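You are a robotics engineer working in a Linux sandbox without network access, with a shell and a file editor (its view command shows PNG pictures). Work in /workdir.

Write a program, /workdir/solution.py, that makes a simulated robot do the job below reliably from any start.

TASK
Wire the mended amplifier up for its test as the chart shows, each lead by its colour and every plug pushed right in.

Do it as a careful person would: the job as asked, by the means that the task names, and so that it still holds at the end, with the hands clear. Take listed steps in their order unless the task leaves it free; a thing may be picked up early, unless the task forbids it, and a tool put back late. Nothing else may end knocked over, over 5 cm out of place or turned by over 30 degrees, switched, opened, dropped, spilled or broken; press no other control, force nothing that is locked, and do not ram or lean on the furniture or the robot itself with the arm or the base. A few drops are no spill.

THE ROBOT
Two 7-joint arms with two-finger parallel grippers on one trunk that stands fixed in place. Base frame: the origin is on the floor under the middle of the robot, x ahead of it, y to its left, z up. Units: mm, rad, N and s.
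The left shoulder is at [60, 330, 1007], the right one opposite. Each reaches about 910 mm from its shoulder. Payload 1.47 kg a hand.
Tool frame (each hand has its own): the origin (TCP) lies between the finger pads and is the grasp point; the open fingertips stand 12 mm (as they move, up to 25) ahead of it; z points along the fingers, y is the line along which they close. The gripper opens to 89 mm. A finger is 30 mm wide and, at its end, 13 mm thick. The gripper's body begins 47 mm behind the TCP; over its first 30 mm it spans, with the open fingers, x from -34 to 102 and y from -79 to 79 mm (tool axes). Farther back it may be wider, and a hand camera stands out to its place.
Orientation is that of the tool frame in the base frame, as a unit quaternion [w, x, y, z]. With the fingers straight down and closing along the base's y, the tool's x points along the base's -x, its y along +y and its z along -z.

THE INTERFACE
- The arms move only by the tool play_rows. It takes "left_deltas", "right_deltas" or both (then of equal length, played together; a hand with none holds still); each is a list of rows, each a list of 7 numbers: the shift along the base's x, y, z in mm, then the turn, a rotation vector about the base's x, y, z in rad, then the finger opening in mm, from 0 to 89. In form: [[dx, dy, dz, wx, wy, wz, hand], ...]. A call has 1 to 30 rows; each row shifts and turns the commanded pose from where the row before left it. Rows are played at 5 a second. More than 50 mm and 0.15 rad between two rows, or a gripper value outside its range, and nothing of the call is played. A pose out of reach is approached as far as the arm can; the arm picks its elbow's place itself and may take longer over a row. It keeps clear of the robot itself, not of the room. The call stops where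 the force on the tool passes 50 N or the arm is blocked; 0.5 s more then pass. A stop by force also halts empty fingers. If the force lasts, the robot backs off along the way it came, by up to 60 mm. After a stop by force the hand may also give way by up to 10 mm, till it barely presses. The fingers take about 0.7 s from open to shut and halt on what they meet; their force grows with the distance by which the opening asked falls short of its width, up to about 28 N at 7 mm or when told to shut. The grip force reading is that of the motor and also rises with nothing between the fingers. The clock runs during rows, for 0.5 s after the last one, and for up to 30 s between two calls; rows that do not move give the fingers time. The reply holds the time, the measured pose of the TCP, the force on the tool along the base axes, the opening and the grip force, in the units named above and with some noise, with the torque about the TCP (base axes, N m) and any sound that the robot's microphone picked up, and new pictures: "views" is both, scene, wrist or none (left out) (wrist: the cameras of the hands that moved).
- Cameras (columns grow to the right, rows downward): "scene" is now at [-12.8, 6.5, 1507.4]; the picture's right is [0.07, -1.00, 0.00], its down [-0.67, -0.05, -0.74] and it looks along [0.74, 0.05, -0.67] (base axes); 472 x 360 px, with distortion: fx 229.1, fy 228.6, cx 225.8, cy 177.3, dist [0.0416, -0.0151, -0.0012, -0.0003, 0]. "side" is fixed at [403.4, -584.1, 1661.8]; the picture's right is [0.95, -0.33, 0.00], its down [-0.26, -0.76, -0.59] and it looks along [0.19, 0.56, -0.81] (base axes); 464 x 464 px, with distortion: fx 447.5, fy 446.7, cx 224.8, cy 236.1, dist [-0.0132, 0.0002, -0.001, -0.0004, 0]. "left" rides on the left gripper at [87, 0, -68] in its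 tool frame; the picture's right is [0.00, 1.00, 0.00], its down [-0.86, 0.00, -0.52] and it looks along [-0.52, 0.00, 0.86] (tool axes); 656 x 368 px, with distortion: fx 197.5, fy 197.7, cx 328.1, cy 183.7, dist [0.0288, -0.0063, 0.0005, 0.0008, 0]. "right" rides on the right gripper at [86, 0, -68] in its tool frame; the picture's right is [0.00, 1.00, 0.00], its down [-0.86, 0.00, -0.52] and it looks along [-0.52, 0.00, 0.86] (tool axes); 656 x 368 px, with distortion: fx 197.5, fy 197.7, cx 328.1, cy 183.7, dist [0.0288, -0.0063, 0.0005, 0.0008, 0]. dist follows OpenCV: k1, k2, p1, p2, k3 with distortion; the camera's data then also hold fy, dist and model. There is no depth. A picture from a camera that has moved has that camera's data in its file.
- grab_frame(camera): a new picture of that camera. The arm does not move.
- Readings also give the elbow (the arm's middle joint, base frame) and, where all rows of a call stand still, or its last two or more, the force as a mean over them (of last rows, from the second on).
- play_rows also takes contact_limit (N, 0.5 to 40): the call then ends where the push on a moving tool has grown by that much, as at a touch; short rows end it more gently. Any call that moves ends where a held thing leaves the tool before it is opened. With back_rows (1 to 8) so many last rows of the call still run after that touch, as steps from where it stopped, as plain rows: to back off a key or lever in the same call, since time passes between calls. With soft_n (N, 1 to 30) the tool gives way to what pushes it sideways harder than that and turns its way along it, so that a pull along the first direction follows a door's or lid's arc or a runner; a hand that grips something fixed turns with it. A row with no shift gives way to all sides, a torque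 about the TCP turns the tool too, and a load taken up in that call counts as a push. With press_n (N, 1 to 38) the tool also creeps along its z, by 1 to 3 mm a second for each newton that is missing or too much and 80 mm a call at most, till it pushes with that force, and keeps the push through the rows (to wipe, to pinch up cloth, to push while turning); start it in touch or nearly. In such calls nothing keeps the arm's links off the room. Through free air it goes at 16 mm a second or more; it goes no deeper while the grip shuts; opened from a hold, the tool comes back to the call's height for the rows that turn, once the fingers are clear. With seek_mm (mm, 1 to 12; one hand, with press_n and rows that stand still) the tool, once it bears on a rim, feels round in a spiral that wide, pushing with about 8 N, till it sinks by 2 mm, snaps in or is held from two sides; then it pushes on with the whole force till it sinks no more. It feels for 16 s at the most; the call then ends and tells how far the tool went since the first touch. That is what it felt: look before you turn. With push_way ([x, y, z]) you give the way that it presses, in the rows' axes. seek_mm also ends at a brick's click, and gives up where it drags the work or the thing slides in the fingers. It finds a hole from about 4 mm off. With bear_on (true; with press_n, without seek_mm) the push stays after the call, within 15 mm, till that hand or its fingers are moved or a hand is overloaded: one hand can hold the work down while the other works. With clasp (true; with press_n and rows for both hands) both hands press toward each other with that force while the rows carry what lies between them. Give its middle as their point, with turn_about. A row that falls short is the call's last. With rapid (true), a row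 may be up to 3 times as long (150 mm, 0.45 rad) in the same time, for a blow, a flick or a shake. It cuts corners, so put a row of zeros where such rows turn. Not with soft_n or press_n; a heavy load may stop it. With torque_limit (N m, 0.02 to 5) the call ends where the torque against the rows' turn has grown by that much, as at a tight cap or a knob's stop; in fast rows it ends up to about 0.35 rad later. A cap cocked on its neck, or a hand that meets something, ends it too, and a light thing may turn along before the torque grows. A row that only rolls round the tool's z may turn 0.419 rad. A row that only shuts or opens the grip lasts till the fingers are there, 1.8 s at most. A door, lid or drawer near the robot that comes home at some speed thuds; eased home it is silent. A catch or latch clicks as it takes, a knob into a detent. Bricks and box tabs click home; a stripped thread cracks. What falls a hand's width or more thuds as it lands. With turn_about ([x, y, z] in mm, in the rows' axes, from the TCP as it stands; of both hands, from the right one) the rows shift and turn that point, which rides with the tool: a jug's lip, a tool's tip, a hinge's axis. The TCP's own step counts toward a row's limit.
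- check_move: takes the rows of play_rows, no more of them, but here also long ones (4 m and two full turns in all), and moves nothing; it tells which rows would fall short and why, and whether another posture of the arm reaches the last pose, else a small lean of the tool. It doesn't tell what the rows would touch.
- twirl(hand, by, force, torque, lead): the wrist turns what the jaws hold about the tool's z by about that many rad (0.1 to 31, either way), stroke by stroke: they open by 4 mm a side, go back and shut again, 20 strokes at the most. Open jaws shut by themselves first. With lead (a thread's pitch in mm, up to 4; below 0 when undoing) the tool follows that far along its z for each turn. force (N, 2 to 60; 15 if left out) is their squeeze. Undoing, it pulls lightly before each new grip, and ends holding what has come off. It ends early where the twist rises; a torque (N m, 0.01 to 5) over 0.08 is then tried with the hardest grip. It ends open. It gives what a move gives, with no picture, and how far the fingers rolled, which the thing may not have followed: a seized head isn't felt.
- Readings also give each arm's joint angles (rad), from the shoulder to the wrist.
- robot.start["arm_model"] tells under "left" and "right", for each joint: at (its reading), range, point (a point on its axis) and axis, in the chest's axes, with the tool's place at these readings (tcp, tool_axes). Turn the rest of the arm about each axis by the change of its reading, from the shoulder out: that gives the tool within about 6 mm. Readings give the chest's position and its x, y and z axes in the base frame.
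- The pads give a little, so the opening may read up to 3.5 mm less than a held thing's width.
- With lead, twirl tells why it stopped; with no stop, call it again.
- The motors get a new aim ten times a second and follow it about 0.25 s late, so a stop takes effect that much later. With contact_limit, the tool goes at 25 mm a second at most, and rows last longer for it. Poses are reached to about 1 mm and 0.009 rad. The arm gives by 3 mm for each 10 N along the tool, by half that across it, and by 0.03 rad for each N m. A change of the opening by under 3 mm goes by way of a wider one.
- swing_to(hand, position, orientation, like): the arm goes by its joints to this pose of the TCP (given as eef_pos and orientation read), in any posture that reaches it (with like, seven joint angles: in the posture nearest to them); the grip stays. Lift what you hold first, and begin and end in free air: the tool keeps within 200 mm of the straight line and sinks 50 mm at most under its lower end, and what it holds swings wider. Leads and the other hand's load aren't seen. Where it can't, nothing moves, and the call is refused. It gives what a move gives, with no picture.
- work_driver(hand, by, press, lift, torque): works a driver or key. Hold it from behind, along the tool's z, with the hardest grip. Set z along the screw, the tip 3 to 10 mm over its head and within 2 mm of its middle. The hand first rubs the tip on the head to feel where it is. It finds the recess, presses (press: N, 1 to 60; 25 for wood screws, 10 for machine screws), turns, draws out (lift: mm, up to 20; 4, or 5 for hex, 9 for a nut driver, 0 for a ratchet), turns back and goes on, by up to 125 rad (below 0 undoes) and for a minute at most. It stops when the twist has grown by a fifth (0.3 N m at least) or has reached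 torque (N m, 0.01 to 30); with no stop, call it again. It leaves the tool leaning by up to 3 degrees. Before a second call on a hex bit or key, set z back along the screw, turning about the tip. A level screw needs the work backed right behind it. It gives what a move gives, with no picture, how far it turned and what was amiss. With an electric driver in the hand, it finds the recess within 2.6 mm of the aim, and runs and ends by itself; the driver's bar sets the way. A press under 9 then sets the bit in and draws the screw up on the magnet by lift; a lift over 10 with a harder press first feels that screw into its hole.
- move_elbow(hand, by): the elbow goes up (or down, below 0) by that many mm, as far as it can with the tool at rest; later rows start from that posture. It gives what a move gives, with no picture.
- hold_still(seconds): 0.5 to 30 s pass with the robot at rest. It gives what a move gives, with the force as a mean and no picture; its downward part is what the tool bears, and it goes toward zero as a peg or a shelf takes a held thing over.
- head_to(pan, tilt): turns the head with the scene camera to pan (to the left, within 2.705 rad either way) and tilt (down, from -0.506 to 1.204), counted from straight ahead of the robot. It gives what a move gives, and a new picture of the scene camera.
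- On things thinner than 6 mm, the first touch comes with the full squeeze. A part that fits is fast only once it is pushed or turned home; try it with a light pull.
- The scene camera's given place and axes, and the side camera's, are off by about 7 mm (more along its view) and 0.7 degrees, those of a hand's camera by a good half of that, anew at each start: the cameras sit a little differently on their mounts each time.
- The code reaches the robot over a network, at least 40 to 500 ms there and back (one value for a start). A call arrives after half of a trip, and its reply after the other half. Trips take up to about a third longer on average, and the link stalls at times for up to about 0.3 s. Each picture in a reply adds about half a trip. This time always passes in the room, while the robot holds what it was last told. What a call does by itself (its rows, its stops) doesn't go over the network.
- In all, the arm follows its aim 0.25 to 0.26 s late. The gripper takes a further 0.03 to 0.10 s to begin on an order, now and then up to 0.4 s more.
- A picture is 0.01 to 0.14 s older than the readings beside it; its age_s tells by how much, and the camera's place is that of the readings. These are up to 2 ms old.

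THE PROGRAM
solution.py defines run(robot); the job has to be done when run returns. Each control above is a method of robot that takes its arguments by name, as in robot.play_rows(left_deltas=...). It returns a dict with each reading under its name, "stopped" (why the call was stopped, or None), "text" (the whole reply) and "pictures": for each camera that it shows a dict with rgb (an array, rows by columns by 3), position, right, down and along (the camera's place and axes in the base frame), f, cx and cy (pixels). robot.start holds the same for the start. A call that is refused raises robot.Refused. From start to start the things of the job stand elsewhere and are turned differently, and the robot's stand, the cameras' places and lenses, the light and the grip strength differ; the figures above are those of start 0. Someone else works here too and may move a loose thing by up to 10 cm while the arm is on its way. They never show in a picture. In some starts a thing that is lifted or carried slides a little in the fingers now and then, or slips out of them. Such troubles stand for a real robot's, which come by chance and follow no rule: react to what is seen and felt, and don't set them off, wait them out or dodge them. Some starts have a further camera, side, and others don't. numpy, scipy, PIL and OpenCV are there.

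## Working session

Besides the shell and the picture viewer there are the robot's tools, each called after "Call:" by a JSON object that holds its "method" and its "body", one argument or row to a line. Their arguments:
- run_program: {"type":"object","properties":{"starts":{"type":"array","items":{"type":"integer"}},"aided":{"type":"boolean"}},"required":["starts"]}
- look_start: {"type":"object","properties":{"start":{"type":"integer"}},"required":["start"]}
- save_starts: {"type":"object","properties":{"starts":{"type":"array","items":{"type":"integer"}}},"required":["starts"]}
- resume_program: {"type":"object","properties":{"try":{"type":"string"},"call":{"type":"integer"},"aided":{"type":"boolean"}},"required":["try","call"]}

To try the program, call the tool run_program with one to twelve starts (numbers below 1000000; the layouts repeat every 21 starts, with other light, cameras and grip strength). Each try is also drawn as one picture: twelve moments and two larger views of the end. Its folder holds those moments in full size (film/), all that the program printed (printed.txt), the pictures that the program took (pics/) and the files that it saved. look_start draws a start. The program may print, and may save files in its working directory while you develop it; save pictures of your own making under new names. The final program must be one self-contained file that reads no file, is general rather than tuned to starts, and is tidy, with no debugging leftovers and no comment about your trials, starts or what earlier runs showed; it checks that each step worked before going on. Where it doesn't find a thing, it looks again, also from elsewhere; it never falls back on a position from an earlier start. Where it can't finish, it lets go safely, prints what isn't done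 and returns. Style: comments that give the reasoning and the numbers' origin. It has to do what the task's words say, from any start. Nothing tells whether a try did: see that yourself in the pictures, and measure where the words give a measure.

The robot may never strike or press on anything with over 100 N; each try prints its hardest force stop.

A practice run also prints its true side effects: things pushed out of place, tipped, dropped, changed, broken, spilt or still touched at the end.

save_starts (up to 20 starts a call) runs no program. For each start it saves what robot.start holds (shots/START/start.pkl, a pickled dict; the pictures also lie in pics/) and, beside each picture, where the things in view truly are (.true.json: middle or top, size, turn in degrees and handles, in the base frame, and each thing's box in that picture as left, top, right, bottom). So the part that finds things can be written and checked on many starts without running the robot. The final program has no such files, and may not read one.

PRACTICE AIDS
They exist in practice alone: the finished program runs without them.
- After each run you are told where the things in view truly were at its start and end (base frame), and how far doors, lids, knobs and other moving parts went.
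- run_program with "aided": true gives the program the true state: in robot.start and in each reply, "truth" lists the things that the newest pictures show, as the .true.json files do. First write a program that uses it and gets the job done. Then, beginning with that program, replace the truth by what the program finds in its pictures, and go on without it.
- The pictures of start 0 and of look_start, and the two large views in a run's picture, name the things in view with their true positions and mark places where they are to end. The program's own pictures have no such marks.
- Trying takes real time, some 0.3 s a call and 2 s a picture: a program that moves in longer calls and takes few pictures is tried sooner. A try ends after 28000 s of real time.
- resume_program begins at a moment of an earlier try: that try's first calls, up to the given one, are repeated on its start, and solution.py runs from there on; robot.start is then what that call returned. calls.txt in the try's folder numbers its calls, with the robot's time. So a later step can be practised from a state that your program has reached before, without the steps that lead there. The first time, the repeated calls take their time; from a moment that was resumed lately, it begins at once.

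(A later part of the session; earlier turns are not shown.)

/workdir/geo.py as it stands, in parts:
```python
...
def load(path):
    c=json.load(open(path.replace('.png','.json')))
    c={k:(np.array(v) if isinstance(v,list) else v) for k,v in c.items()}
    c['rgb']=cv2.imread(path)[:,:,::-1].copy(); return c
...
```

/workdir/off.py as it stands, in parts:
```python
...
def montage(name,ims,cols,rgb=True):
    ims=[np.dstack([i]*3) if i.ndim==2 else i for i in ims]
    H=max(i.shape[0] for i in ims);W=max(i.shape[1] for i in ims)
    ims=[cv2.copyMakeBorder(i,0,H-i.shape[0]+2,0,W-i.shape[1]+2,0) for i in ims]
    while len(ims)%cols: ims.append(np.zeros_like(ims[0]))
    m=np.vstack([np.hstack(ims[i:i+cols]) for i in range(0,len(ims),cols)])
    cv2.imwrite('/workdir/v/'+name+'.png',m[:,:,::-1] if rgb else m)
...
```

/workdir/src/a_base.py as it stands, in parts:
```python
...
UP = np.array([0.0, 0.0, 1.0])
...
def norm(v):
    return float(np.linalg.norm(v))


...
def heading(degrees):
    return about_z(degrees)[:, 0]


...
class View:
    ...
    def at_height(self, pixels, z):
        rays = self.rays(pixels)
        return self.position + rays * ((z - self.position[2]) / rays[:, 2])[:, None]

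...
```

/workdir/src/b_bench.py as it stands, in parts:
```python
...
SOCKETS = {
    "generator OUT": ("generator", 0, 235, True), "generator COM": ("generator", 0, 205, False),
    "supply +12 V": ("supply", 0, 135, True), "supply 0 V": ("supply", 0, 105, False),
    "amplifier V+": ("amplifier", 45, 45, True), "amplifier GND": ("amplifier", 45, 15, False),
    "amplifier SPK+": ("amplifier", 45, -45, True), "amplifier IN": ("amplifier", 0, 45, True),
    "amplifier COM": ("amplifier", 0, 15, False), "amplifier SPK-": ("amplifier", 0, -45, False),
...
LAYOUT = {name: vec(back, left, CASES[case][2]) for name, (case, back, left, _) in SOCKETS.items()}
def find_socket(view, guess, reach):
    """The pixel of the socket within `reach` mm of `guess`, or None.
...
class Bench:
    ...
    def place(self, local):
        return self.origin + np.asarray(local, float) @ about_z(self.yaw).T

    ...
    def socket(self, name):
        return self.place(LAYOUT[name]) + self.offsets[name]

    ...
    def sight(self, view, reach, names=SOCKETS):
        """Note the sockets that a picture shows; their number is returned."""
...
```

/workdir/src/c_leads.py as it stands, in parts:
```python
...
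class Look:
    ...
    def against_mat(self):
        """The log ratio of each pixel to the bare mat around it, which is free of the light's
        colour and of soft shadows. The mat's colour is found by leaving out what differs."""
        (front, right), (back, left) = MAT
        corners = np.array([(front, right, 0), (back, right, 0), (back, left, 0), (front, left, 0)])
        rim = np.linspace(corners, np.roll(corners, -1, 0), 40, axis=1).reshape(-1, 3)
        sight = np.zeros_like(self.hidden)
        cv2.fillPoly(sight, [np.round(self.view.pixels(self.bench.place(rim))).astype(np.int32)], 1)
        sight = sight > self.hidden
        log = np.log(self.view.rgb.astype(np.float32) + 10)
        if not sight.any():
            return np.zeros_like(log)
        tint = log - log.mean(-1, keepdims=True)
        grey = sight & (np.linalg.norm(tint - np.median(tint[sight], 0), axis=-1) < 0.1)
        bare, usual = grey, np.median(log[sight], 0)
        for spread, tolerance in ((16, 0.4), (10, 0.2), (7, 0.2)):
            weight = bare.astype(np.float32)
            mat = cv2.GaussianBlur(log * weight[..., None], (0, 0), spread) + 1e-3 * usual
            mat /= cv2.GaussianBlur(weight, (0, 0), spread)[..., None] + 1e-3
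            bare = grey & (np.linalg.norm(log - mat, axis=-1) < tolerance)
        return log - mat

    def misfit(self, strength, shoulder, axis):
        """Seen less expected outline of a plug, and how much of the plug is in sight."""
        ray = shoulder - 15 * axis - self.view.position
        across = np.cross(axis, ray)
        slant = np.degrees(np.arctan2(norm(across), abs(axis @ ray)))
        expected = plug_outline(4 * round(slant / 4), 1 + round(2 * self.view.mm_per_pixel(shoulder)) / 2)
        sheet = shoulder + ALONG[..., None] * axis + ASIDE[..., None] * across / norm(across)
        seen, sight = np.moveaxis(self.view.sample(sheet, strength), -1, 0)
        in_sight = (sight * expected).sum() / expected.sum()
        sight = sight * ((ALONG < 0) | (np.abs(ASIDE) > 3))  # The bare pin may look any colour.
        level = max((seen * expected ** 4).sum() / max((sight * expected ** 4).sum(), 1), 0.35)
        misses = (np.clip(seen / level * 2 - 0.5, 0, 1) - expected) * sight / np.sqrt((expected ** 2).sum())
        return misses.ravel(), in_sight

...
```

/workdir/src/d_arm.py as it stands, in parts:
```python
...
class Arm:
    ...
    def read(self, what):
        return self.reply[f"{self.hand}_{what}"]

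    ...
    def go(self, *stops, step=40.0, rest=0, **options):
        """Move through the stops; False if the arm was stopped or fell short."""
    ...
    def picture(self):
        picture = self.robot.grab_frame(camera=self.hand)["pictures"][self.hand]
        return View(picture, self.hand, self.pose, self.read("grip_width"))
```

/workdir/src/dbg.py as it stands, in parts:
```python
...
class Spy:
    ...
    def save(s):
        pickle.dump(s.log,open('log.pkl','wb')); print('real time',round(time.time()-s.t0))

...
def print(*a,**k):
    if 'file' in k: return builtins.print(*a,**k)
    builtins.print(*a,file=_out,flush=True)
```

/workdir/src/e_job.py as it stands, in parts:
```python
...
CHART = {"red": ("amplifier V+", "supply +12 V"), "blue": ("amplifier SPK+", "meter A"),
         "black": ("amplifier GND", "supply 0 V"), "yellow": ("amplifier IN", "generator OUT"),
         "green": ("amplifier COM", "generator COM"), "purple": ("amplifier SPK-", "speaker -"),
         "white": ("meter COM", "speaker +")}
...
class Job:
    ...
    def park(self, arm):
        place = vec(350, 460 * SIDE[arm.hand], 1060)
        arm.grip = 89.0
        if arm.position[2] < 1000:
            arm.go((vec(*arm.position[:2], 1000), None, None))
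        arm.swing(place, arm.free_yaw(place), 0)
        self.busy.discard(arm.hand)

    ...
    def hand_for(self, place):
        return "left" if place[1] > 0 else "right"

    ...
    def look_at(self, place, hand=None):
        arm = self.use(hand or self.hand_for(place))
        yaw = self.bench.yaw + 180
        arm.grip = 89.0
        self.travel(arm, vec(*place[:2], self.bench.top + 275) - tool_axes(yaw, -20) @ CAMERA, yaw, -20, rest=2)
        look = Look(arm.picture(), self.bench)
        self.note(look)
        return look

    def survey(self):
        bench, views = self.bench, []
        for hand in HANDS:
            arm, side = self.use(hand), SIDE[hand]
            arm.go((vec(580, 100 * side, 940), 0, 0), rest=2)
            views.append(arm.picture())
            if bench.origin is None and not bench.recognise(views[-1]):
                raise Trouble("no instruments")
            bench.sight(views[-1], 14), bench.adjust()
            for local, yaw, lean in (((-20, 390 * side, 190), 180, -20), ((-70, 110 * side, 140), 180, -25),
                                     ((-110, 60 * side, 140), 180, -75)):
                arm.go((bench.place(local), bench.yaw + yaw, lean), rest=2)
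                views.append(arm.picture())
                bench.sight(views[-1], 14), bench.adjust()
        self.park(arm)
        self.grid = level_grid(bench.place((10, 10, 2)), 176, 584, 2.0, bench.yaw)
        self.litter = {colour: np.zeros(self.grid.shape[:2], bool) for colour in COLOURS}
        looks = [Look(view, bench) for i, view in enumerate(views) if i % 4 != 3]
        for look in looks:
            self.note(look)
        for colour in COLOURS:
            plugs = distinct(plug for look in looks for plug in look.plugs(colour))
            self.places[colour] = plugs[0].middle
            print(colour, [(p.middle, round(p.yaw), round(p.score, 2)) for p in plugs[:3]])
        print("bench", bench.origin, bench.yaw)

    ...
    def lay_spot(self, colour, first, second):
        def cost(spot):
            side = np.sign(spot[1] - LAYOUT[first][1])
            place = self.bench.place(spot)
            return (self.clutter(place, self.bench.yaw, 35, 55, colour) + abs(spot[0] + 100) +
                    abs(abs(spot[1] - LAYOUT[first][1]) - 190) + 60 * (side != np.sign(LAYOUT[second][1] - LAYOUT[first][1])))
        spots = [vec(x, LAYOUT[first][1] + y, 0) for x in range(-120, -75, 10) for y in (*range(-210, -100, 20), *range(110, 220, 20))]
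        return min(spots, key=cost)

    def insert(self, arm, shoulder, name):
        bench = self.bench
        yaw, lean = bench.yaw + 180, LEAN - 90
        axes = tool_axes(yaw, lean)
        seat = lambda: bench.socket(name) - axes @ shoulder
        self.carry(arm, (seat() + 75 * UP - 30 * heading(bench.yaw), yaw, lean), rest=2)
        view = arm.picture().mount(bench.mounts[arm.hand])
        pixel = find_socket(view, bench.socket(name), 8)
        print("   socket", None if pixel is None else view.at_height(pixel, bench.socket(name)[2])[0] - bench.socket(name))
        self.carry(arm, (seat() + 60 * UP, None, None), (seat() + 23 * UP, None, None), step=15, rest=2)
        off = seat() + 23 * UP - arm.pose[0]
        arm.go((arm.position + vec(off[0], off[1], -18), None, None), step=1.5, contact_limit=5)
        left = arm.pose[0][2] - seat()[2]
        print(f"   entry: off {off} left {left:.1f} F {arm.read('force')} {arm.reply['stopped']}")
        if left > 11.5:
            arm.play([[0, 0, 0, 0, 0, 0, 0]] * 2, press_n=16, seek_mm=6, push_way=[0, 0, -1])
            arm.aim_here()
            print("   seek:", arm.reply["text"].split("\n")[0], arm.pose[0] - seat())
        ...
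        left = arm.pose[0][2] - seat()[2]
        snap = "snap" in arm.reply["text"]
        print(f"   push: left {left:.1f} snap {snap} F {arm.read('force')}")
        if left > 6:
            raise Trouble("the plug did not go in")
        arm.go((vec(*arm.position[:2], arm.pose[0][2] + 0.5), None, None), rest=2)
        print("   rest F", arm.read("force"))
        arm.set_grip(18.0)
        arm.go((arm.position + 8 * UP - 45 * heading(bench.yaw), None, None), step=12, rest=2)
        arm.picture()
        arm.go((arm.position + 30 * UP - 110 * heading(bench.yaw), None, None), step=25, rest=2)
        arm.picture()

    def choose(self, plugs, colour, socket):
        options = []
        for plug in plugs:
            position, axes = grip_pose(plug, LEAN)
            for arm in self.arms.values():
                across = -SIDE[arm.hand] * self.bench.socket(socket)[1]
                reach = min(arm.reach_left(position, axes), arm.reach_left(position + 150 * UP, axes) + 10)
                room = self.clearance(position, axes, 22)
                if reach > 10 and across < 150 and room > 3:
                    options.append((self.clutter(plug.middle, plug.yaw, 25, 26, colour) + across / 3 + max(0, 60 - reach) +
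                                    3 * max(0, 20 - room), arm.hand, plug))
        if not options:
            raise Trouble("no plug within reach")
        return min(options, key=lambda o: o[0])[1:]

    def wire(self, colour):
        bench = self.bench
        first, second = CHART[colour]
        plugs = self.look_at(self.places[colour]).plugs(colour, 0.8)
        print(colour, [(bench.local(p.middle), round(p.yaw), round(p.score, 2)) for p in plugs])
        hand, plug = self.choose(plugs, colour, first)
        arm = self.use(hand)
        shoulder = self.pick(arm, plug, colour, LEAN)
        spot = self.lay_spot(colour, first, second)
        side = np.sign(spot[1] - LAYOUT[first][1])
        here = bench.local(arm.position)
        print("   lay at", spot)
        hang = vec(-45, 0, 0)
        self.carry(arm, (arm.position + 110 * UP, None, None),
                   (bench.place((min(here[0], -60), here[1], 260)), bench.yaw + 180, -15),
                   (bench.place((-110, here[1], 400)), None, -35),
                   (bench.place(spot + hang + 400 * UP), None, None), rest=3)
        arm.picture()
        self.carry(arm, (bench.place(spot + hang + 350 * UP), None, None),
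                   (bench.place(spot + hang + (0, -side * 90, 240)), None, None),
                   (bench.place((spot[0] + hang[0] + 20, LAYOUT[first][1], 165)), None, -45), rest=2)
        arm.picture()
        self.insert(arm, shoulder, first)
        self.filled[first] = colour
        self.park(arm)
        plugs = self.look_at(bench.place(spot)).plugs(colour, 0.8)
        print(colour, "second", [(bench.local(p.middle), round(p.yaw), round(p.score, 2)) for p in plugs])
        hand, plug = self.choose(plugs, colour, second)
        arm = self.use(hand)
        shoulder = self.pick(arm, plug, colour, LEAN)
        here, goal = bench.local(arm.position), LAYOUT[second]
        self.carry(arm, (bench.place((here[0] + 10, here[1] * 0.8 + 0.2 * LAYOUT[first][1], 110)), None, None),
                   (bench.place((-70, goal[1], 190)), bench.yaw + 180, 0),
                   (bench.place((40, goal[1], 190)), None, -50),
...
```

```bash
cd /workdir && python3 - <<'E'
s=open('/workdir/src/e_job.py').read()
s=s.replace("range(-120, -75, 10)","range(-135, -100, 10)").replace("abs(spot[0] + 100)","abs(spot[0] + 125)")
s=s.replace('''        pixel = find_socket(view, bench.socket(name), 8)
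        print("   socket", None if pixel is None else view.at_height(pixel, bench.socket(name)[2])[0] - bench.socket(name))
''','''        seen = {n: find_socket(view, bench.socket(n), 5) for n in SOCKETS if norm(LAYOUT[n] - LAYOUT[name]) < 160}
        seen = [view.at_height(p, bench.socket(n)[2])[0] - bench.socket(n) for n, p in seen.items() if p is not None]
        print("   sockets", len(seen), np.median(seen, 0) if seen else None)
''')
s=s.replace("self.look_at(self.places[colour])","self.look_at(self.places[colour], self.hand_for(self.places[colour] + bench.socket(first)))")
s=s.replace("self.look_at(bench.place(spot))","self.look_at(bench.place(spot + (50, 0, 0)), self.hand_for(bench.place(spot) + bench.socket(second)))")
s=s.replace("round(p.score, 2)","float(round(p.score, 2))")
s=s.replace("                if reach > 10 and","                print(f'      option {arm.hand} reach {reach:.0f} room {room:.0f}')\n                if reach > 10 and")
s=s.replace("room > 3","room > 1")
s=s.replace('''        arm.go((arm.position + 8 * UP - 45 * heading(bench.yaw), None, None), step=12, rest=2)
        arm.picture()
''','''        arm.go((arm.position + 8 * UP - 45 * heading(bench.yaw), None, None), step=12)
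''')
s=s.replace('''rest=3)
        arm.picture()
''','''rest=3)
''').replace('''-45), rest=2)
        arm.picture()
''','''-45))
''')
s=s.replace("            print(colour, [(p.middle","            0 and print(colour, [(p.middle")
open('/workdir/src/e_job.py','w').write(s)
s=open('/workdir/src/c_leads.py').read()
s=s.replace("if not sight.any():","if sight.sum() < 100:").replace("level = max((seen","level = max((seen")
open('/workdir/src/c_leads.py','w').write(s)
E
cat > e5.py <<'E'
def run(robot):
    robot=Spy(robot,log='calls.log'); job=Job(robot)
    try:
        job.survey()
        for c in list(CHART):
            try: job.wire(c)
            except Trouble as t:
                print('TROUBLE',t)
                for a in job.arms.values():
                    if a.hand in job.busy: job.park(a)
            job.look_at(job.bench.place((10,0,0)),'right')
    finally:
        robot.save()
E
cat > b.sh <<'E'
cd /workdir; ./mk.sh src/a_base.py src/b_bench.py src/c_leads.py src/d_arm.py src/e_job.py src/dbg.py ${1:-e5.py}; python3 -m py_compile solution.py; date
E
bash b.sh
```

```text
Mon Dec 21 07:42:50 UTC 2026
```

Call:
{"method": "run_program", "body": {
  "starts": [0,1,2,9],
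  "aided": true
}}

```text
start 0: the program ran to its end; ended at 611 s after 259 calls; force stops 0; side effects: rig yellow lead a on the floor; rig yellow lead b on the floor; rig white lead a is still touched; picture: runs/008_start0/film.png
truly, at the start (base frame, mm): red test lead middle [598.0, -33.0, 745.0]; red plug middle [608.0, 77.0, 748.0], turned -172.0 degrees; red plug middle [557.0, 70.0, 748.0], turned -172.0 degrees; black test lead middle [790.0, -398.0, 745.0]; black plug middle [681.0, -382.0, 748.0], turned -85.0 degrees; black plug middle [685.0, -434.0, 748.0], turned -85.0 degrees; yellow test lead middle [552.0, -221.0, 745.0]; yellow plug middle [599.0, -121.0, 748.0], turned 168.0 degrees; yellow plug middle [548.0, -110.0, 748.0], turned 168.0 degrees; green test lead middle [759.0, 319.0, 745.0]; green plug middle [659.0, 366.0, 748.0], turned -102.0 degrees; green plug middle [648.0, 315.0, 748.0], turned -102.0 degrees; blue test lead middle [602.0, 289.0, 745.0]; blue plug middle [539.0, 201.0, 748.0], turned -26.0 degrees; blue plug middle [586.0, 178.0, 748.0], turned -26.0 degrees; white test lead middle [646.0, 458.0, 745.0]
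truly, at the end (base frame, mm): red test lead middle [757.0, 129.0, 818.0]; red plug middle [661.0, 199.0, 797.0], turned 154.0 degrees; red plug middle [715.0, 55.0, 795.0], turned -89.0 degrees; black test lead middle [670.0, 70.0, 784.0]; black plug middle [715.0, 25.0, 790.0], turned -90.0 degrees; black plug middle [564.0, 187.0, 748.0], turned 19.0 degrees; yellow test lead middle [254.0, -479.0, 8.0]; yellow plug middle [254.0, -343.0, 6.0], turned -20.0 degrees; yellow plug middle [384.0, -475.0, 9.0], turned -72.0 degrees; green test lead middle [658.0, 125.0, 814.0]; green plug middle [670.0, 25.0, 790.0], turned -89.0 degrees; green plug middle [636.0, 240.0, 762.0], turned 55.0 degrees; blue test lead middle [721.0, -31.0, 820.0]; blue plug middle [715.0, -35.0, 790.0], turned -90.0 degrees; blue plug middle [670.0, -85.0, 792.0], turned 175.0 degrees; white test lead middle [370.0, 494.0, 898.0]

start 1: the program crashed; ended at 265 s after 104 calls; force stops 1, the hardest at 56 N; side effects: none; picture: runs/008_start1/film.png
truly, at the start (base frame, mm): red test lead middle [508.0, -111.0, 743.0]; red plug middle [594.0, -42.0, 748.0], turned 142.0 degrees; red plug middle [553.0, -10.0, 748.0], turned 142.0 degrees; black test lead middle [667.0, -377.0, 745.0]; black plug middle [557.0, -393.0, 748.0], turned -68.0 degrees; black plug middle [577.0, -441.0, 748.0], turned -68.0 degrees; yellow test lead middle [612.0, -247.0, 745.0]; yellow plug middle [605.0, -136.0, 748.0], turned -160.0 degrees; yellow plug middle [556.0, -153.0, 748.0], turned -160.0 degrees; green test lead middle [787.0, 362.0, 745.0]; green plug middle [676.0, 367.0, 748.0], turned -79.0 degrees; green plug middle [686.0, 316.0, 748.0], turned -79.0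 degrees; blue test lead middle [513.0, 311.0, 744.0]; blue plug middle [547.0, 206.0, 748.0], turned 32.0 degrees; blue plug middle [592.0, 233.0, 748.0], turned 32.0 degrees; white test lead middle [645.0, 446.0, 745.0]
truly, at the end (base frame, mm): red test lead middle [724.0, 144.0, 818.0]; red plug middle [720.0, 252.0, 796.0], turned 100.0 degrees; red plug middle [715.0, 55.0, 790.0], turned -88.0 degrees; black test lead middle [667.0, -377.0, 745.0]; black plug middle [557.0, -393.0, 748.0], turned -68.0 degrees; black plug middle [577.0, -441.0, 748.0], turned -68.0 degrees; yellow test lead middle [612.0, -247.0, 745.0]; yellow plug middle [605.0, -136.0, 748.0], turned -160.0 degrees; yellow plug middle [556.0, -153.0, 748.0], turned -160.0 degrees; green test lead middle [787.0, 362.0, 745.0]; green plug middle [676.0, 367.0, 748.0], turned -79.0 degrees; green plug middle [686.0, 316.0, 748.0], turned -79.0 degrees; blue test lead middle [677.0, -232.0, 933.0]; blue plug middle [770.0, -161.0, 804.0], turned 116.0 degrees; blue plug middle [605.0, -279.0, 998.0], turned 74.0 degrees; white test lead middle [645.0, 446.0, 745.0]
  return _methods._mean(a, axis=axis, dtype=dtype,
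  ret = ret.dtype.type(ret / rcount)
Traceback (most recent call last):
  File "solution.py", line 811, in run
    job.look_at(job.bench.place((10,0,0)),'right')
    ~~~~~~~~~~~^^^^^^^^^^^^^^^^^^^^^^^^^^^^^^^^^^^
  File "solution.py", line 596, in look_at
    self.travel(arm, vec(*place[:2], self.bench.top + 275) - tool_axes(yaw, -20) @ CAMERA, yaw, -20, rest=2)
    ~~~~~~~~~~~^^^^^^^^^^^^^^^^^^^^^^^^^^^^^^^^^^^^^^^^^^^^^^^^^^^^^^^^^^^^^^^^^^^^^^^^^^^^^^^^^^^^^^^^^^^^^
  File "solution.py", line 584, in travel
    if not arm.go(*stops, rest=rest):
           ~~~~~~^^^^^^^^^^^^^^^^^^^
  File "solution.py", line 495, in go
    self.play(rows[first:first + 30], **options)
    ~~~~~~~~~^^^^^^^^^^^^^^^^^^^^^^^^^^^^^^^^^^^
  File "solution.py", line 487, in play
    self.reply = self.robot.play_rows(**{self.hand + "_deltas": rows}, **options)
                 ~~~~~~~~~~~~~~~~~~~~^^^^^^^^^^^^^^^^^^^^^^^^^^^^^^^^^^^^^^^^^^^^
  File "solution.py", line 780, in g
    t=time.time(); o=f(**k); s.n+=1
                     ~^^^^^
Refused: row 1 steps farther than a row can; nothing moved

start 2: the program ran to its end; ended at 621 s after 249 calls; force stops 0; side effects: rig white lead a is still touched; picture: runs/008_start2/film.png
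truly, at the start (base frame, mm): red test lead middle [552.0, -85.0, 745.0]; red plug middle [602.0, 13.0, 748.0], turned 167.0 degrees; red plug middle [551.0, 25.0, 748.0], turned 167.0 degrees; black test lead middle [749.0, -503.0, 745.0]; black plug middle [675.0, -420.0, 748.0], turned -125.0 degrees; black plug middle [646.0, -463.0, 748.0], turned -125.0 degrees; yellow test lead middle [583.0, -289.0, 745.0]; yellow plug middle [610.0, -182.0, 748.0], turned 179.0 degrees; yellow plug middle [559.0, -182.0, 748.0], turned 179.0 degrees; green test lead middle [757.0, 326.0, 745.0]; green plug middle [649.0, 353.0, 748.0], turned -91.0 degrees; green plug middle [649.0, 301.0, 748.0], turned -91.0 degrees; blue test lead middle [584.0, 226.0, 745.0]; blue plug middle [548.0, 122.0, 748.0], turned -6.0 degrees; blue plug middle [599.0, 117.0, 748.0], turned -6.0 degrees; white test lead middle [718.0, 445.0, 745.0]
truly, at the end (base frame, mm): red test lead middle [697.0, 82.0, 824.0]; red plug middle [670.0, 146.0, 811.0], turned 44.0 degrees; red plug middle [715.0, 55.0, 790.0], turned -90.0 degrees; black test lead middle [670.0, 75.0, 787.0]; black plug middle [584.0, 212.0, 748.0], turned 28.0 degrees; black plug middle [715.0, 25.0, 792.0], turned -89.0 degrees; yellow test lead middle [643.0, 78.0, 786.0]; yellow plug middle [571.0, 206.0, 748.0], turned 21.0 degrees; yellow plug middle [670.0, 55.0, 791.0], turned -89.0 degrees; green test lead middle [701.0, 106.0, 829.0]; green plug middle [670.0, 25.0, 790.0], turned -90.0 degrees; green plug middle [670.0, 215.0, 796.0], turned 91.0 degrees; blue test lead middle [706.0, -27.0, 815.0]; blue plug middle [715.0, -35.0, 790.0], turned -91.0 degrees; blue plug middle [671.0, -86.0, 795.0], turned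 94.0 degrees; white test lead middle [314.0, 413.0, 891.0]

start 9: the program ran to its end; ended at 533 s after 232 calls; force stops 0; side effects: rig white lead a is still touched; picture: runs/008_start9/film.png
truly, at the start (base frame, mm): red test lead middle [522.0, -56.0, 744.0]; red plug middle [578.0, 39.0, 748.0], turned 163.0 degrees; red plug middle [529.0, 54.0, 748.0], turned 163.0 degrees; black test lead middle [725.0, -388.0, 745.0]; black plug middle [611.0, -393.0, 748.0], turned -61.0 degrees; black plug middle [636.0, -439.0, 748.0], turned -61.0 degrees; yellow test lead middle [607.0, -239.0, 745.0]; yellow plug middle [590.0, -130.0, 748.0], turned -158.0 degrees; yellow plug middle [542.0, -149.0, 748.0], turned -158.0 degrees; green test lead middle [762.0, 353.0, 745.0]; green plug middle [652.0, 353.0, 748.0], turned -76.0 degrees; green plug middle [664.0, 303.0, 748.0], turned -76.0 degrees; blue test lead middle [607.0, 287.0, 745.0]; blue plug middle [570.0, 183.0, 748.0], turned -6.0 degrees; blue plug middle [622.0, 177.0, 748.0], turned -6.0 degrees; white test lead middle [728.0, 484.0, 745.0]
truly, at the end (base frame, mm): red test lead middle [764.0, 126.0, 818.0]; red plug middle [715.0, 55.0, 790.0], turned -88.0 degrees; red plug middle [657.0, 185.0, 796.0], turned 101.0 degrees; black test lead middle [667.0, 74.0, 788.0]; black plug middle [581.0, 209.0, 748.0], turned 6.0 degrees; black plug middle [715.0, 25.0, 790.0], turned -93.0 degrees; yellow test lead middle [639.0, 83.0, 786.0]; yellow plug middle [565.0, 214.0, 748.0], turned 18.0 degrees; yellow plug middle [670.0, 55.0, 790.0], turned -90.0 degrees; green test lead middle [675.0, 56.0, 811.0]; green plug middle [670.0, 25.0, 791.0], turned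 -90.0 degrees; green plug middle [585.0, -27.0, 749.0], turned 140.0 degrees; blue test lead middle [709.0, -29.0, 817.0]; blue plug middle [715.0, -35.0, 790.0], turned -90.0 degrees; blue plug middle [671.0, -87.0, 797.0], turned 97.0 degrees; white test lead middle [407.0, 486.0, 904.0]
```

```bash
cd /workdir; grep -v "option\|hover" runs/008_start2/notes.txt | cut -c1-200; grep -h "TROUBLE\|seek" runs/008_start[019]/notes.txt | cut -c1-220
```

```text
bench [669.    9.5 742.1] 0.012673400363082288
red [(array([-70.7,  -5.8,   5.5]), 77, 0.97), (array([-121.6,    6. ,    5.5]), 77, 0.97)]
   grip: touch 0.4 width 11.7 shoulder [-18.5   0.   25.7]
   lay at [-125. -125.    0.]
   sockets 5 [ 0.  -0.1  0. ]
   entry: off [ 0.9 -0.1  0.2] left 5.3 F [0.2, 1.1, 3.8] None
   push: left -1.6 snap True F [1.2, -0.3, 0.8]
   rest F [2.4, -0.5, 0.1]
red second [(array([-99.4, -91.9,   5.5]), -123, 0.97)]
   grip: touch 0.0 width 11.6 shoulder [-18.    0.   26.5]
   sockets 6 [ 0. -0.  0.]
   entry: off [ 0.4  0.7 -0.7] left 7.9 F [0.0, 1.6, 0.4] stopped in row 13 (left hand): the force on the tool changed by as much as was asked; the commanded pose now lies on the row's line, as far al
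   push: left 2.5 snap False F [0.1, 0.3, -0.8]
   rest F [0.6, -0.7, 0.6]
blue [(array([-69.5, 117. ,   5.5]), -95, 0.97), (array([-121.4,  122.3,    5.5]), -95, 0.97)]
   grip: touch 0.3 width 11.5 shoulder [-16.9   0.   25.2]
   lay at [-125.  145.    0.]
   sockets 6 [ 0.1 -0.3  0. ]
   entry: off [ 0.5 -0.5 -0.2] left 7.2 F [3.7, -0.3, 2.6] None
   push: left -0.6 snap True F [3.3, 0.2, 0.5]
   rest F [4.3, -1.2, 0.6]
blue second [(array([-102.4,   90.9,    5.5]), 130, 0.97)]
   grip: touch 0.3 width 11.6 shoulder [-17.    0.   25.4]
   sockets 7 [-0.4 -0.2  0. ]
   entry: off [ 0.6 -0.1 -0.2] left 12.2 F [-1.5, 0.4, 0.8] stopped in row 11 (right hand): the force on the tool changed by as much as was asked; the commanded pose now lies on the row's line, as far
   seek: time_s: 274.1 [-3.7 -0.6  6.9]
   push: left 5.8 snap False F [1.8, -0.3, -0.1]
   rest F [0.1, 1.0, -2.5]
black [(array([ -16.9, -477.5,    5.5]), 145, 0.93), (array([  13.5, -435.5,    5.5]), 145, 0.93)]
   grip: touch 0.1 width 11.5 shoulder [-18.1   0.   25.5]
   lay at [-125.  205.    0.]
   sockets 4 [-0.4 -0.2  0. ]
   entry: off [-1.4  0.9  0.2] left 7.2 F [0.5, 0.0, 3.5] None
   push: left -0.7 snap False F [-0.2, -0.4, 1.1]
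   rest F [2.8, 2.0, 0.9]
black second [(array([-83.5, 191.9,   5.5]), 119, 0.94)]
TROUBLE the plug is not where it was seen
yellow [(array([ -59. , -201.7,    5.5]), 89, 0.97), (array([-111.3, -201.3,    5.5]), 89, 0.97)]
   grip: touch 0.0 width 11.5 shoulder [-17.5   0.   25.7]
   lay at [-135.  235.    0.]
   sockets 2 [-0.3 -0.2  0. ]
   entry: off [0.1 1.5 0.5] left 6.0 F [1.2, 1.3, 3.8] None
   push: left 0.0 snap True F [0.1, 0.3, 0.8]
   rest F [3.2, 1.8, 1.4]
yellow second [(array([-90.7, 186.8,   5.5]), 113, 0.87)]
   grip: touch 10.3 width 0.1 shoulder [-16.2   0.   33.3]
TROUBLE no plug in the fingers
green [(array([-11.2, 343.6,   5.5]), 179, 0.98), (array([-11.4, 291.5,   5.5]), 180, 0.96)]
   grip: touch 0.5 width 11.4 shoulder [-20.1   0.   26.1]
   lay at [-125. -175.    0.]
   sockets 3 [ 0.3 -0.   0. ]
   entry: off [1.  0.5 0. ] left 5.5 F [1.1, 1.8, 1.9] None
   push: left -1.2 snap True F [0.5, 0.5, 1.1]
   rest F [2.5, 1.6, 0.6]
green second [(array([ -84.9, -125. ,    5.5]), -107, 0.96)]
   grip: touch 0.2 width 11.4 shoulder [-18.2   0.   25.4]
   sockets 1 [0.2 0.2 0. ]
   entry: off [ 0.1 -0.4  0.3] left 6.8 F [1.8, -0.3, 2.4] None
   push: left -0.5 snap True F [0.2, -0.6, 1.1]
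   rest F [3.2, 0.2, 0.2]
purple [(array([  47.7, -338.5,    5.5]), -168, 0.97), (array([  37.5, -287.3,    5.5]), -167, 0.94)]
TROUBLE no plug within reach
white [(array([-46.7, 471.5,   5.5]), 175, 0.94)]
   grip: touch 0.1 width 11.6 shoulder [-17.4   0.   25.4]
   lay at [-125. -315.    0.]
TROUBLE carry: None
real time 905
TROUBLE the plug did not go in
   seek: time_s: 246.6 [-1.9  0.6  5.2]
TROUBLE the plug is not where it was seen
TROUBLE carry: None
   seek: time_s: 464.9 [6.7 4.2 6.9]
TROUBLE carry: None
   seek: time_s: 114.3 [ 0.5  0.4 -2.7]
TROUBLE the plug did not go in
   seek: time_s: 209.7 [ 1.5  0.6 -1.5]
TROUBLE the plug did not go in
   seek: time_s: 113.3 [ 0.3 -0.2 -3.1]
   seek: time_s: 259.8 [-3.6  0.4  6.3]
   seek: time_s: 324.4 [-0.4  2.9 -0.8]
TROUBLE the plug is not where it was seen
TROUBLE no plug in the fingers
TROUBLE no plug within reach
TROUBLE no plug within reach
TROUBLE carry: None
```

```bash
cd /workdir && cat > t7.py <<'E'
from off import *
from scipy.spatial.transform import Rotation as Ro
import re
for run in sys.argv[1:]:
  L=pickle.load(open(f'runs/{run}/log.pkl','rb')); prev=L[0][2]; print(run); last=None
  for n,(name,k,o) in enumerate(L):
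    if 'left_eef_pos' in o: prev=o
    if name=='grab_frame':
        h=k['camera']
        if 9<prev[h+'_grip_width']<14:
            w,x,y,z=prev[h+'_orientation']; R=Ro.from_quat([x,y,z,w]).as_matrix(); p=np.array(prev[h+'_eef_pos'])
            T=[t for t in o['truth'] if t['name'].endswith('plug')]
            t=min(T,key=lambda t:np.linalg.norm(np.array(t['centre'])-p))
            c=R.T@(np.array(t['centre'])-p)
            if np.linalg.norm(c)<50: print('  ',n,h[0],t['name'],'centre in tool',c,'tilt',t.get('tilt'),'yaw',t['yaw'],'before',last and [(u['centre'],u.get('tilt'),u['foot_top_z']) for u in last[0] if u['name']==t['name'] and np.linalg.norm(np.array(u['centre'])-last[1])<110 and u['centre'][2]<760][:1])
        elif 20<prev[h+'_grip_width']<24: last=(o['truth'],np.array(prev[h+'_eef_pos']))
E
python3 t7.py 008_start2 008_start9 008_start0 008_start1
```

```text
008_start2
   33 l red plug centre in tool [-11.29  -0.25  24.12] tilt 0 yaw -90.0 before [([602.0, 13.0, 748.0], 90, [742.0, 753.0])]
   53 l red plug centre in tool [-8.74  0.22 24.42] tilt 10 yaw 46.0 before [([566.0, -90.0, 749.0], 80, [738.0, 760.0])]
   78 l blue plug centre in tool [-11.27   0.02  23.68] tilt 1 yaw -91.0 before [([548.0, 122.0, 748.0], 90, [742.0, 753.0])]
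   100 r blue plug centre in tool [-9.76  0.01 22.8 ] tilt 15 yaw 92.0 before [([561.0, 108.0, 749.0], 74, [737.0, 762.0])]
   125 r black plug centre in tool [-9.62 -0.54 23.46] tilt 1 yaw -89.0 before [([675.0, -420.0, 748.0], 90, [742.0, 753.0])]
   155 r yellow plug centre in tool [-11.08   0.3   23.94] tilt 0 yaw -88.0 before [([610.0, -182.0, 748.0], 90, [742.0, 753.0])]
   192 l green plug centre in tool [-12.95   0.06  24.09] tilt 0 yaw -90.0 before [([649.0, 353.0, 748.0], 90, [742.0, 753.0])]
   212 l green plug centre in tool [-12.79   0.24  23.93] tilt 0 yaw 91.0 before [([582.0, -126.0, 748.0], 90, [742.0, 754.0])]
008_start9
   33 l red plug centre in tool [-10.88  -0.31  24.4 ] tilt 3 yaw -89.0 before [([578.0, 39.0, 748.0], 90, [742.0, 753.0])]
   56 l red plug centre in tool [ 5.85 -0.31 27.7 ] tilt 22 yaw 133.0 before [([582.0, 195.0, 757.0], 70, [742.0, 771.0])]
   81 l blue plug centre in tool [-11.35  -0.17  24.4 ] tilt 1 yaw -91.0 before [([565.0, 181.0, 748.0], 90, [742.0, 753.0])]
   103 r blue plug centre in tool [-10.13   0.37  22.78] tilt 16 yaw 99.0 before [([560.0, 103.0, 749.0], 74, [737.0, 762.0])]
   128 r black plug centre in tool [-11.7    0.44  24.34] tilt 4 yaw -91.0 before [([611.0, -393.0, 748.0], 90, [742.0, 753.0])]
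   159 r yellow plug centre in tool [-13.74  -0.22  24.15] tilt 3 yaw -90.0 before [([590.0, -130.0, 748.0], 90, [742.0, 753.0])]
   196 l green plug centre in tool [-11.21   0.18  24.01] tilt 1 yaw -90.0 before [([652.0, 353.0, 748.0], 90, [742.0, 753.0])]
008_start0
   32 l red plug centre in tool [-13.63   0.36  23.87] tilt 5 yaw -90.0 before [([608.0, 77.0, 748.0], 90, [742.0, 753.0])]
   52 l red plug centre in tool [-8.   -0.07 22.44] tilt 16 yaw -129.0 before [([575.0, -54.0, 749.0], 73, [736.0, 763.0])]
   72 l blue plug centre in tool [-11.47  -0.2   24.14] tilt 1 yaw -90.0 before [([539.0, 201.0, 748.0], 90, [742.0, 753.0])]
   94 r blue plug centre in tool [-9.7   0.66 23.52] tilt 6 yaw 172.0 before [([559.0, 120.0, 749.0], 83, [739.0, 759.0])]
   119 r black plug centre in tool [-13.85   0.12  25.18] tilt 0 yaw -90.0 before [([681.0, -382.0, 748.0], 90, [742.0, 753.0])]
   162 l green plug centre in tool [-12.67   0.1   24.19] tilt 1 yaw -89.0 before [([659.0, 366.0, 748.0], 90, [742.0, 753.0])]
   186 l green plug centre in tool [ 4.2  0.  21.8] tilt 179 yaw 179.0 before [([570.0, 235.0, 748.0], 90, [742.0, 754.0])]
008_start1
   33 l red plug centre in tool [-9.8  -0.25 23.59] tilt 1 yaw -90.0 before [([594.0, -42.0, 748.0], 90, [742.0, 753.0])]
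   54 l red plug centre in tool [-13.13  -0.1   23.93] tilt 10 yaw 86.0 before [([565.0, -75.0, 749.0], 79, [738.0, 760.0])]
   75 l blue plug centre in tool [-11.31  -0.14  23.48] tilt 2 yaw -91.0 before [([547.0, 206.0, 748.0], 90, [742.0, 753.0])]
   98 r blue plug centre in tool [-9.61 -0.13 23.01] tilt 15 yaw 105.0 before [([564.0, 105.0, 749.0], 74, [737.0, 762.0])]
```

```bash
cd /workdir && cat > pics.py <<'E'
from off import *
# pics.py run call...  : pictures by Spy call number
run=sys.argv[1]; L=pickle.load(open(f'runs/{run}/log.pkl','rb')); ims=[]
for a in sys.argv[2:]:
    if a.startswith('@'): run=a[1:]; L=pickle.load(open(f'runs/{run}/log.pkl','rb')); continue
    n=int(a)
    while not L[n][2].get('pictures'): n+=1
    im=np.array(list(L[n][2]['pictures'].values())[-1]['rgb'],np.uint8).copy(); cv2.putText(im,f'{run} #{n}',(5,18),0,0.6,(255,255,0),1); ims.append(im)
montage('a',ims,2)
E
python3 - <<'E'
import pickle
for run in ('008_start2','008_start0'):
    L=pickle.load(open(f'/workdir/runs/{run}/log.pkl','rb')); print(run,[ (n,k['camera'][0]) for n,(name,k,o) in enumerate(L) if name=='grab_frame'][8:])
E
grep -c . runs/008_start0/calls.log; grep -n "out of reach\|short" runs/008_start*/calls.log | cut -c1-330
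```

```text
008_start2 [(23, 'l'), (25, 'l'), (33, 'l'), (41, 'l'), (45, 'l'), (47, 'l'), (53, 'l'), (61, 'l'), (65, 'r'), (69, 'l'), (71, 'l'), (78, 'l'), (86, 'l'), (90, 'l'), (94, 'r'), (100, 'r'), (109, 'r'), (113, 'r'), (115, 'r'), (117, 'r'), (125, 'r'), (133, 'r'), (137, 'l'), (139, 'l'), (143, 'r'), (145, 'r'), (147, 'r'), (155, 'r'), (163, 'r'), (167, 'l'), (169, 'l'), (178, 'r'), (182, 'l'), (184, 'l'), (192, 'l'), (200, 'l'), (204, 'l'), (206, 'l'), (212, 'l'), (220, 'l'), (224, 'r'), (226, 'r'), (230, 'r'), (234, 'l'), (236, 'l'), (238, 'l'), (240, 'l'), (249, 'r')]
008_start0 [(23, 'l'), (25, 'l'), (32, 'l'), (40, 'l'), (44, 'l'), (46, 'l'), (52, 'l'), (59, 'r'), (63, 'l'), (65, 'l'), (72, 'l'), (80, 'l'), (84, 'l'), (88, 'r'), (94, 'r'), (103, 'r'), (107, 'r'), (109, 'r'), (111, 'r'), (119, 'r'), (127, 'r'), (131, 'l'), (133, 'l'), (137, 'r'), (139, 'r'), (141, 'r'), (149, 'r'), (153, 'l'), (155, 'l'), (162, 'l'), (170, 'l'), (174, 'l'), (176, 'l'), (178, 'l'), (180, 'l'), (186, 'l'), (195, 'l'), (199, 'r'), (201, 'r'), (203, 'r'), (210, 'r'), (218, 'r'), (222, 'r'), (224, 'r'), (230, 'r'), (238, 'r'), (242, 'r'), (246, 'l'), (248, 'l'), (250, 'l'), (258, 'r')]
258
runs/008_start0/calls.log:146:  #146 play_  real=6.0 t=360.2 r n=14 p=[504.3, 235.1, 1140.6] F=[0.2, 0.0, -0.2] w=11.3 gf=28.4 q=[ 1.   0.9  0.4  0.4 -0.9  1.6  1.1] >> ['right hand out of reach, approached as far as the arm can: row 10 (row 10: the arm is stretched; short by 4.0 mm and 0.0 rad)']
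runs/008_start0/calls.log:255:  #255 play_  real=6.8 t=604.2 l n=20 p=[506.1, -231.4, 1141.9] F=[0.4, 0.5, 0.0] w=11.8 gf=28.3 q=[ 1.   0.9  0.5  0.4 -0.9  1.6  1.1] >> ['left hand out of reach, approached as far as the arm can: row 15 (row 15: the arm is stretched; short by 25.0 mm and 0.0 rad)']
runs/008_start2/calls.log:246:  #246 play_  real=3.1 t=613.6 l n=10 p=[503.7, -235.8, 1141.1] F=[0.8, -0.4, 0.1] w=11.6 gf=27.7 q=[ 1.   0.9  0.4  0.4 -0.9  1.6  1.1] >> ['left hand out of reach, approached as far as the arm can: row 5 (row 5: the arm is stretched; short by 20.0 mm and 0.0 rad)']
runs/008_start9/calls.log:229:  #229 play_  real=7.1 t=525.9 l n=20 p=[505.0, -233.6, 1140.4] F=[-0.2, -0.5, -0.3] w=11.5 gf=27.9 q=[ 1.   0.9  0.5  0.4 -1.   1.6  1.1] >> ['left hand out of reach, approached as far as the arm can: row 15 (row 15: the arm is stretched; short by 24.0 mm and 0.0 rad)']
```

```bash
cd /workdir && python3 pics.py 008_start2 53 61 100 109 113 133 212 224
```

```text
(no output)
```

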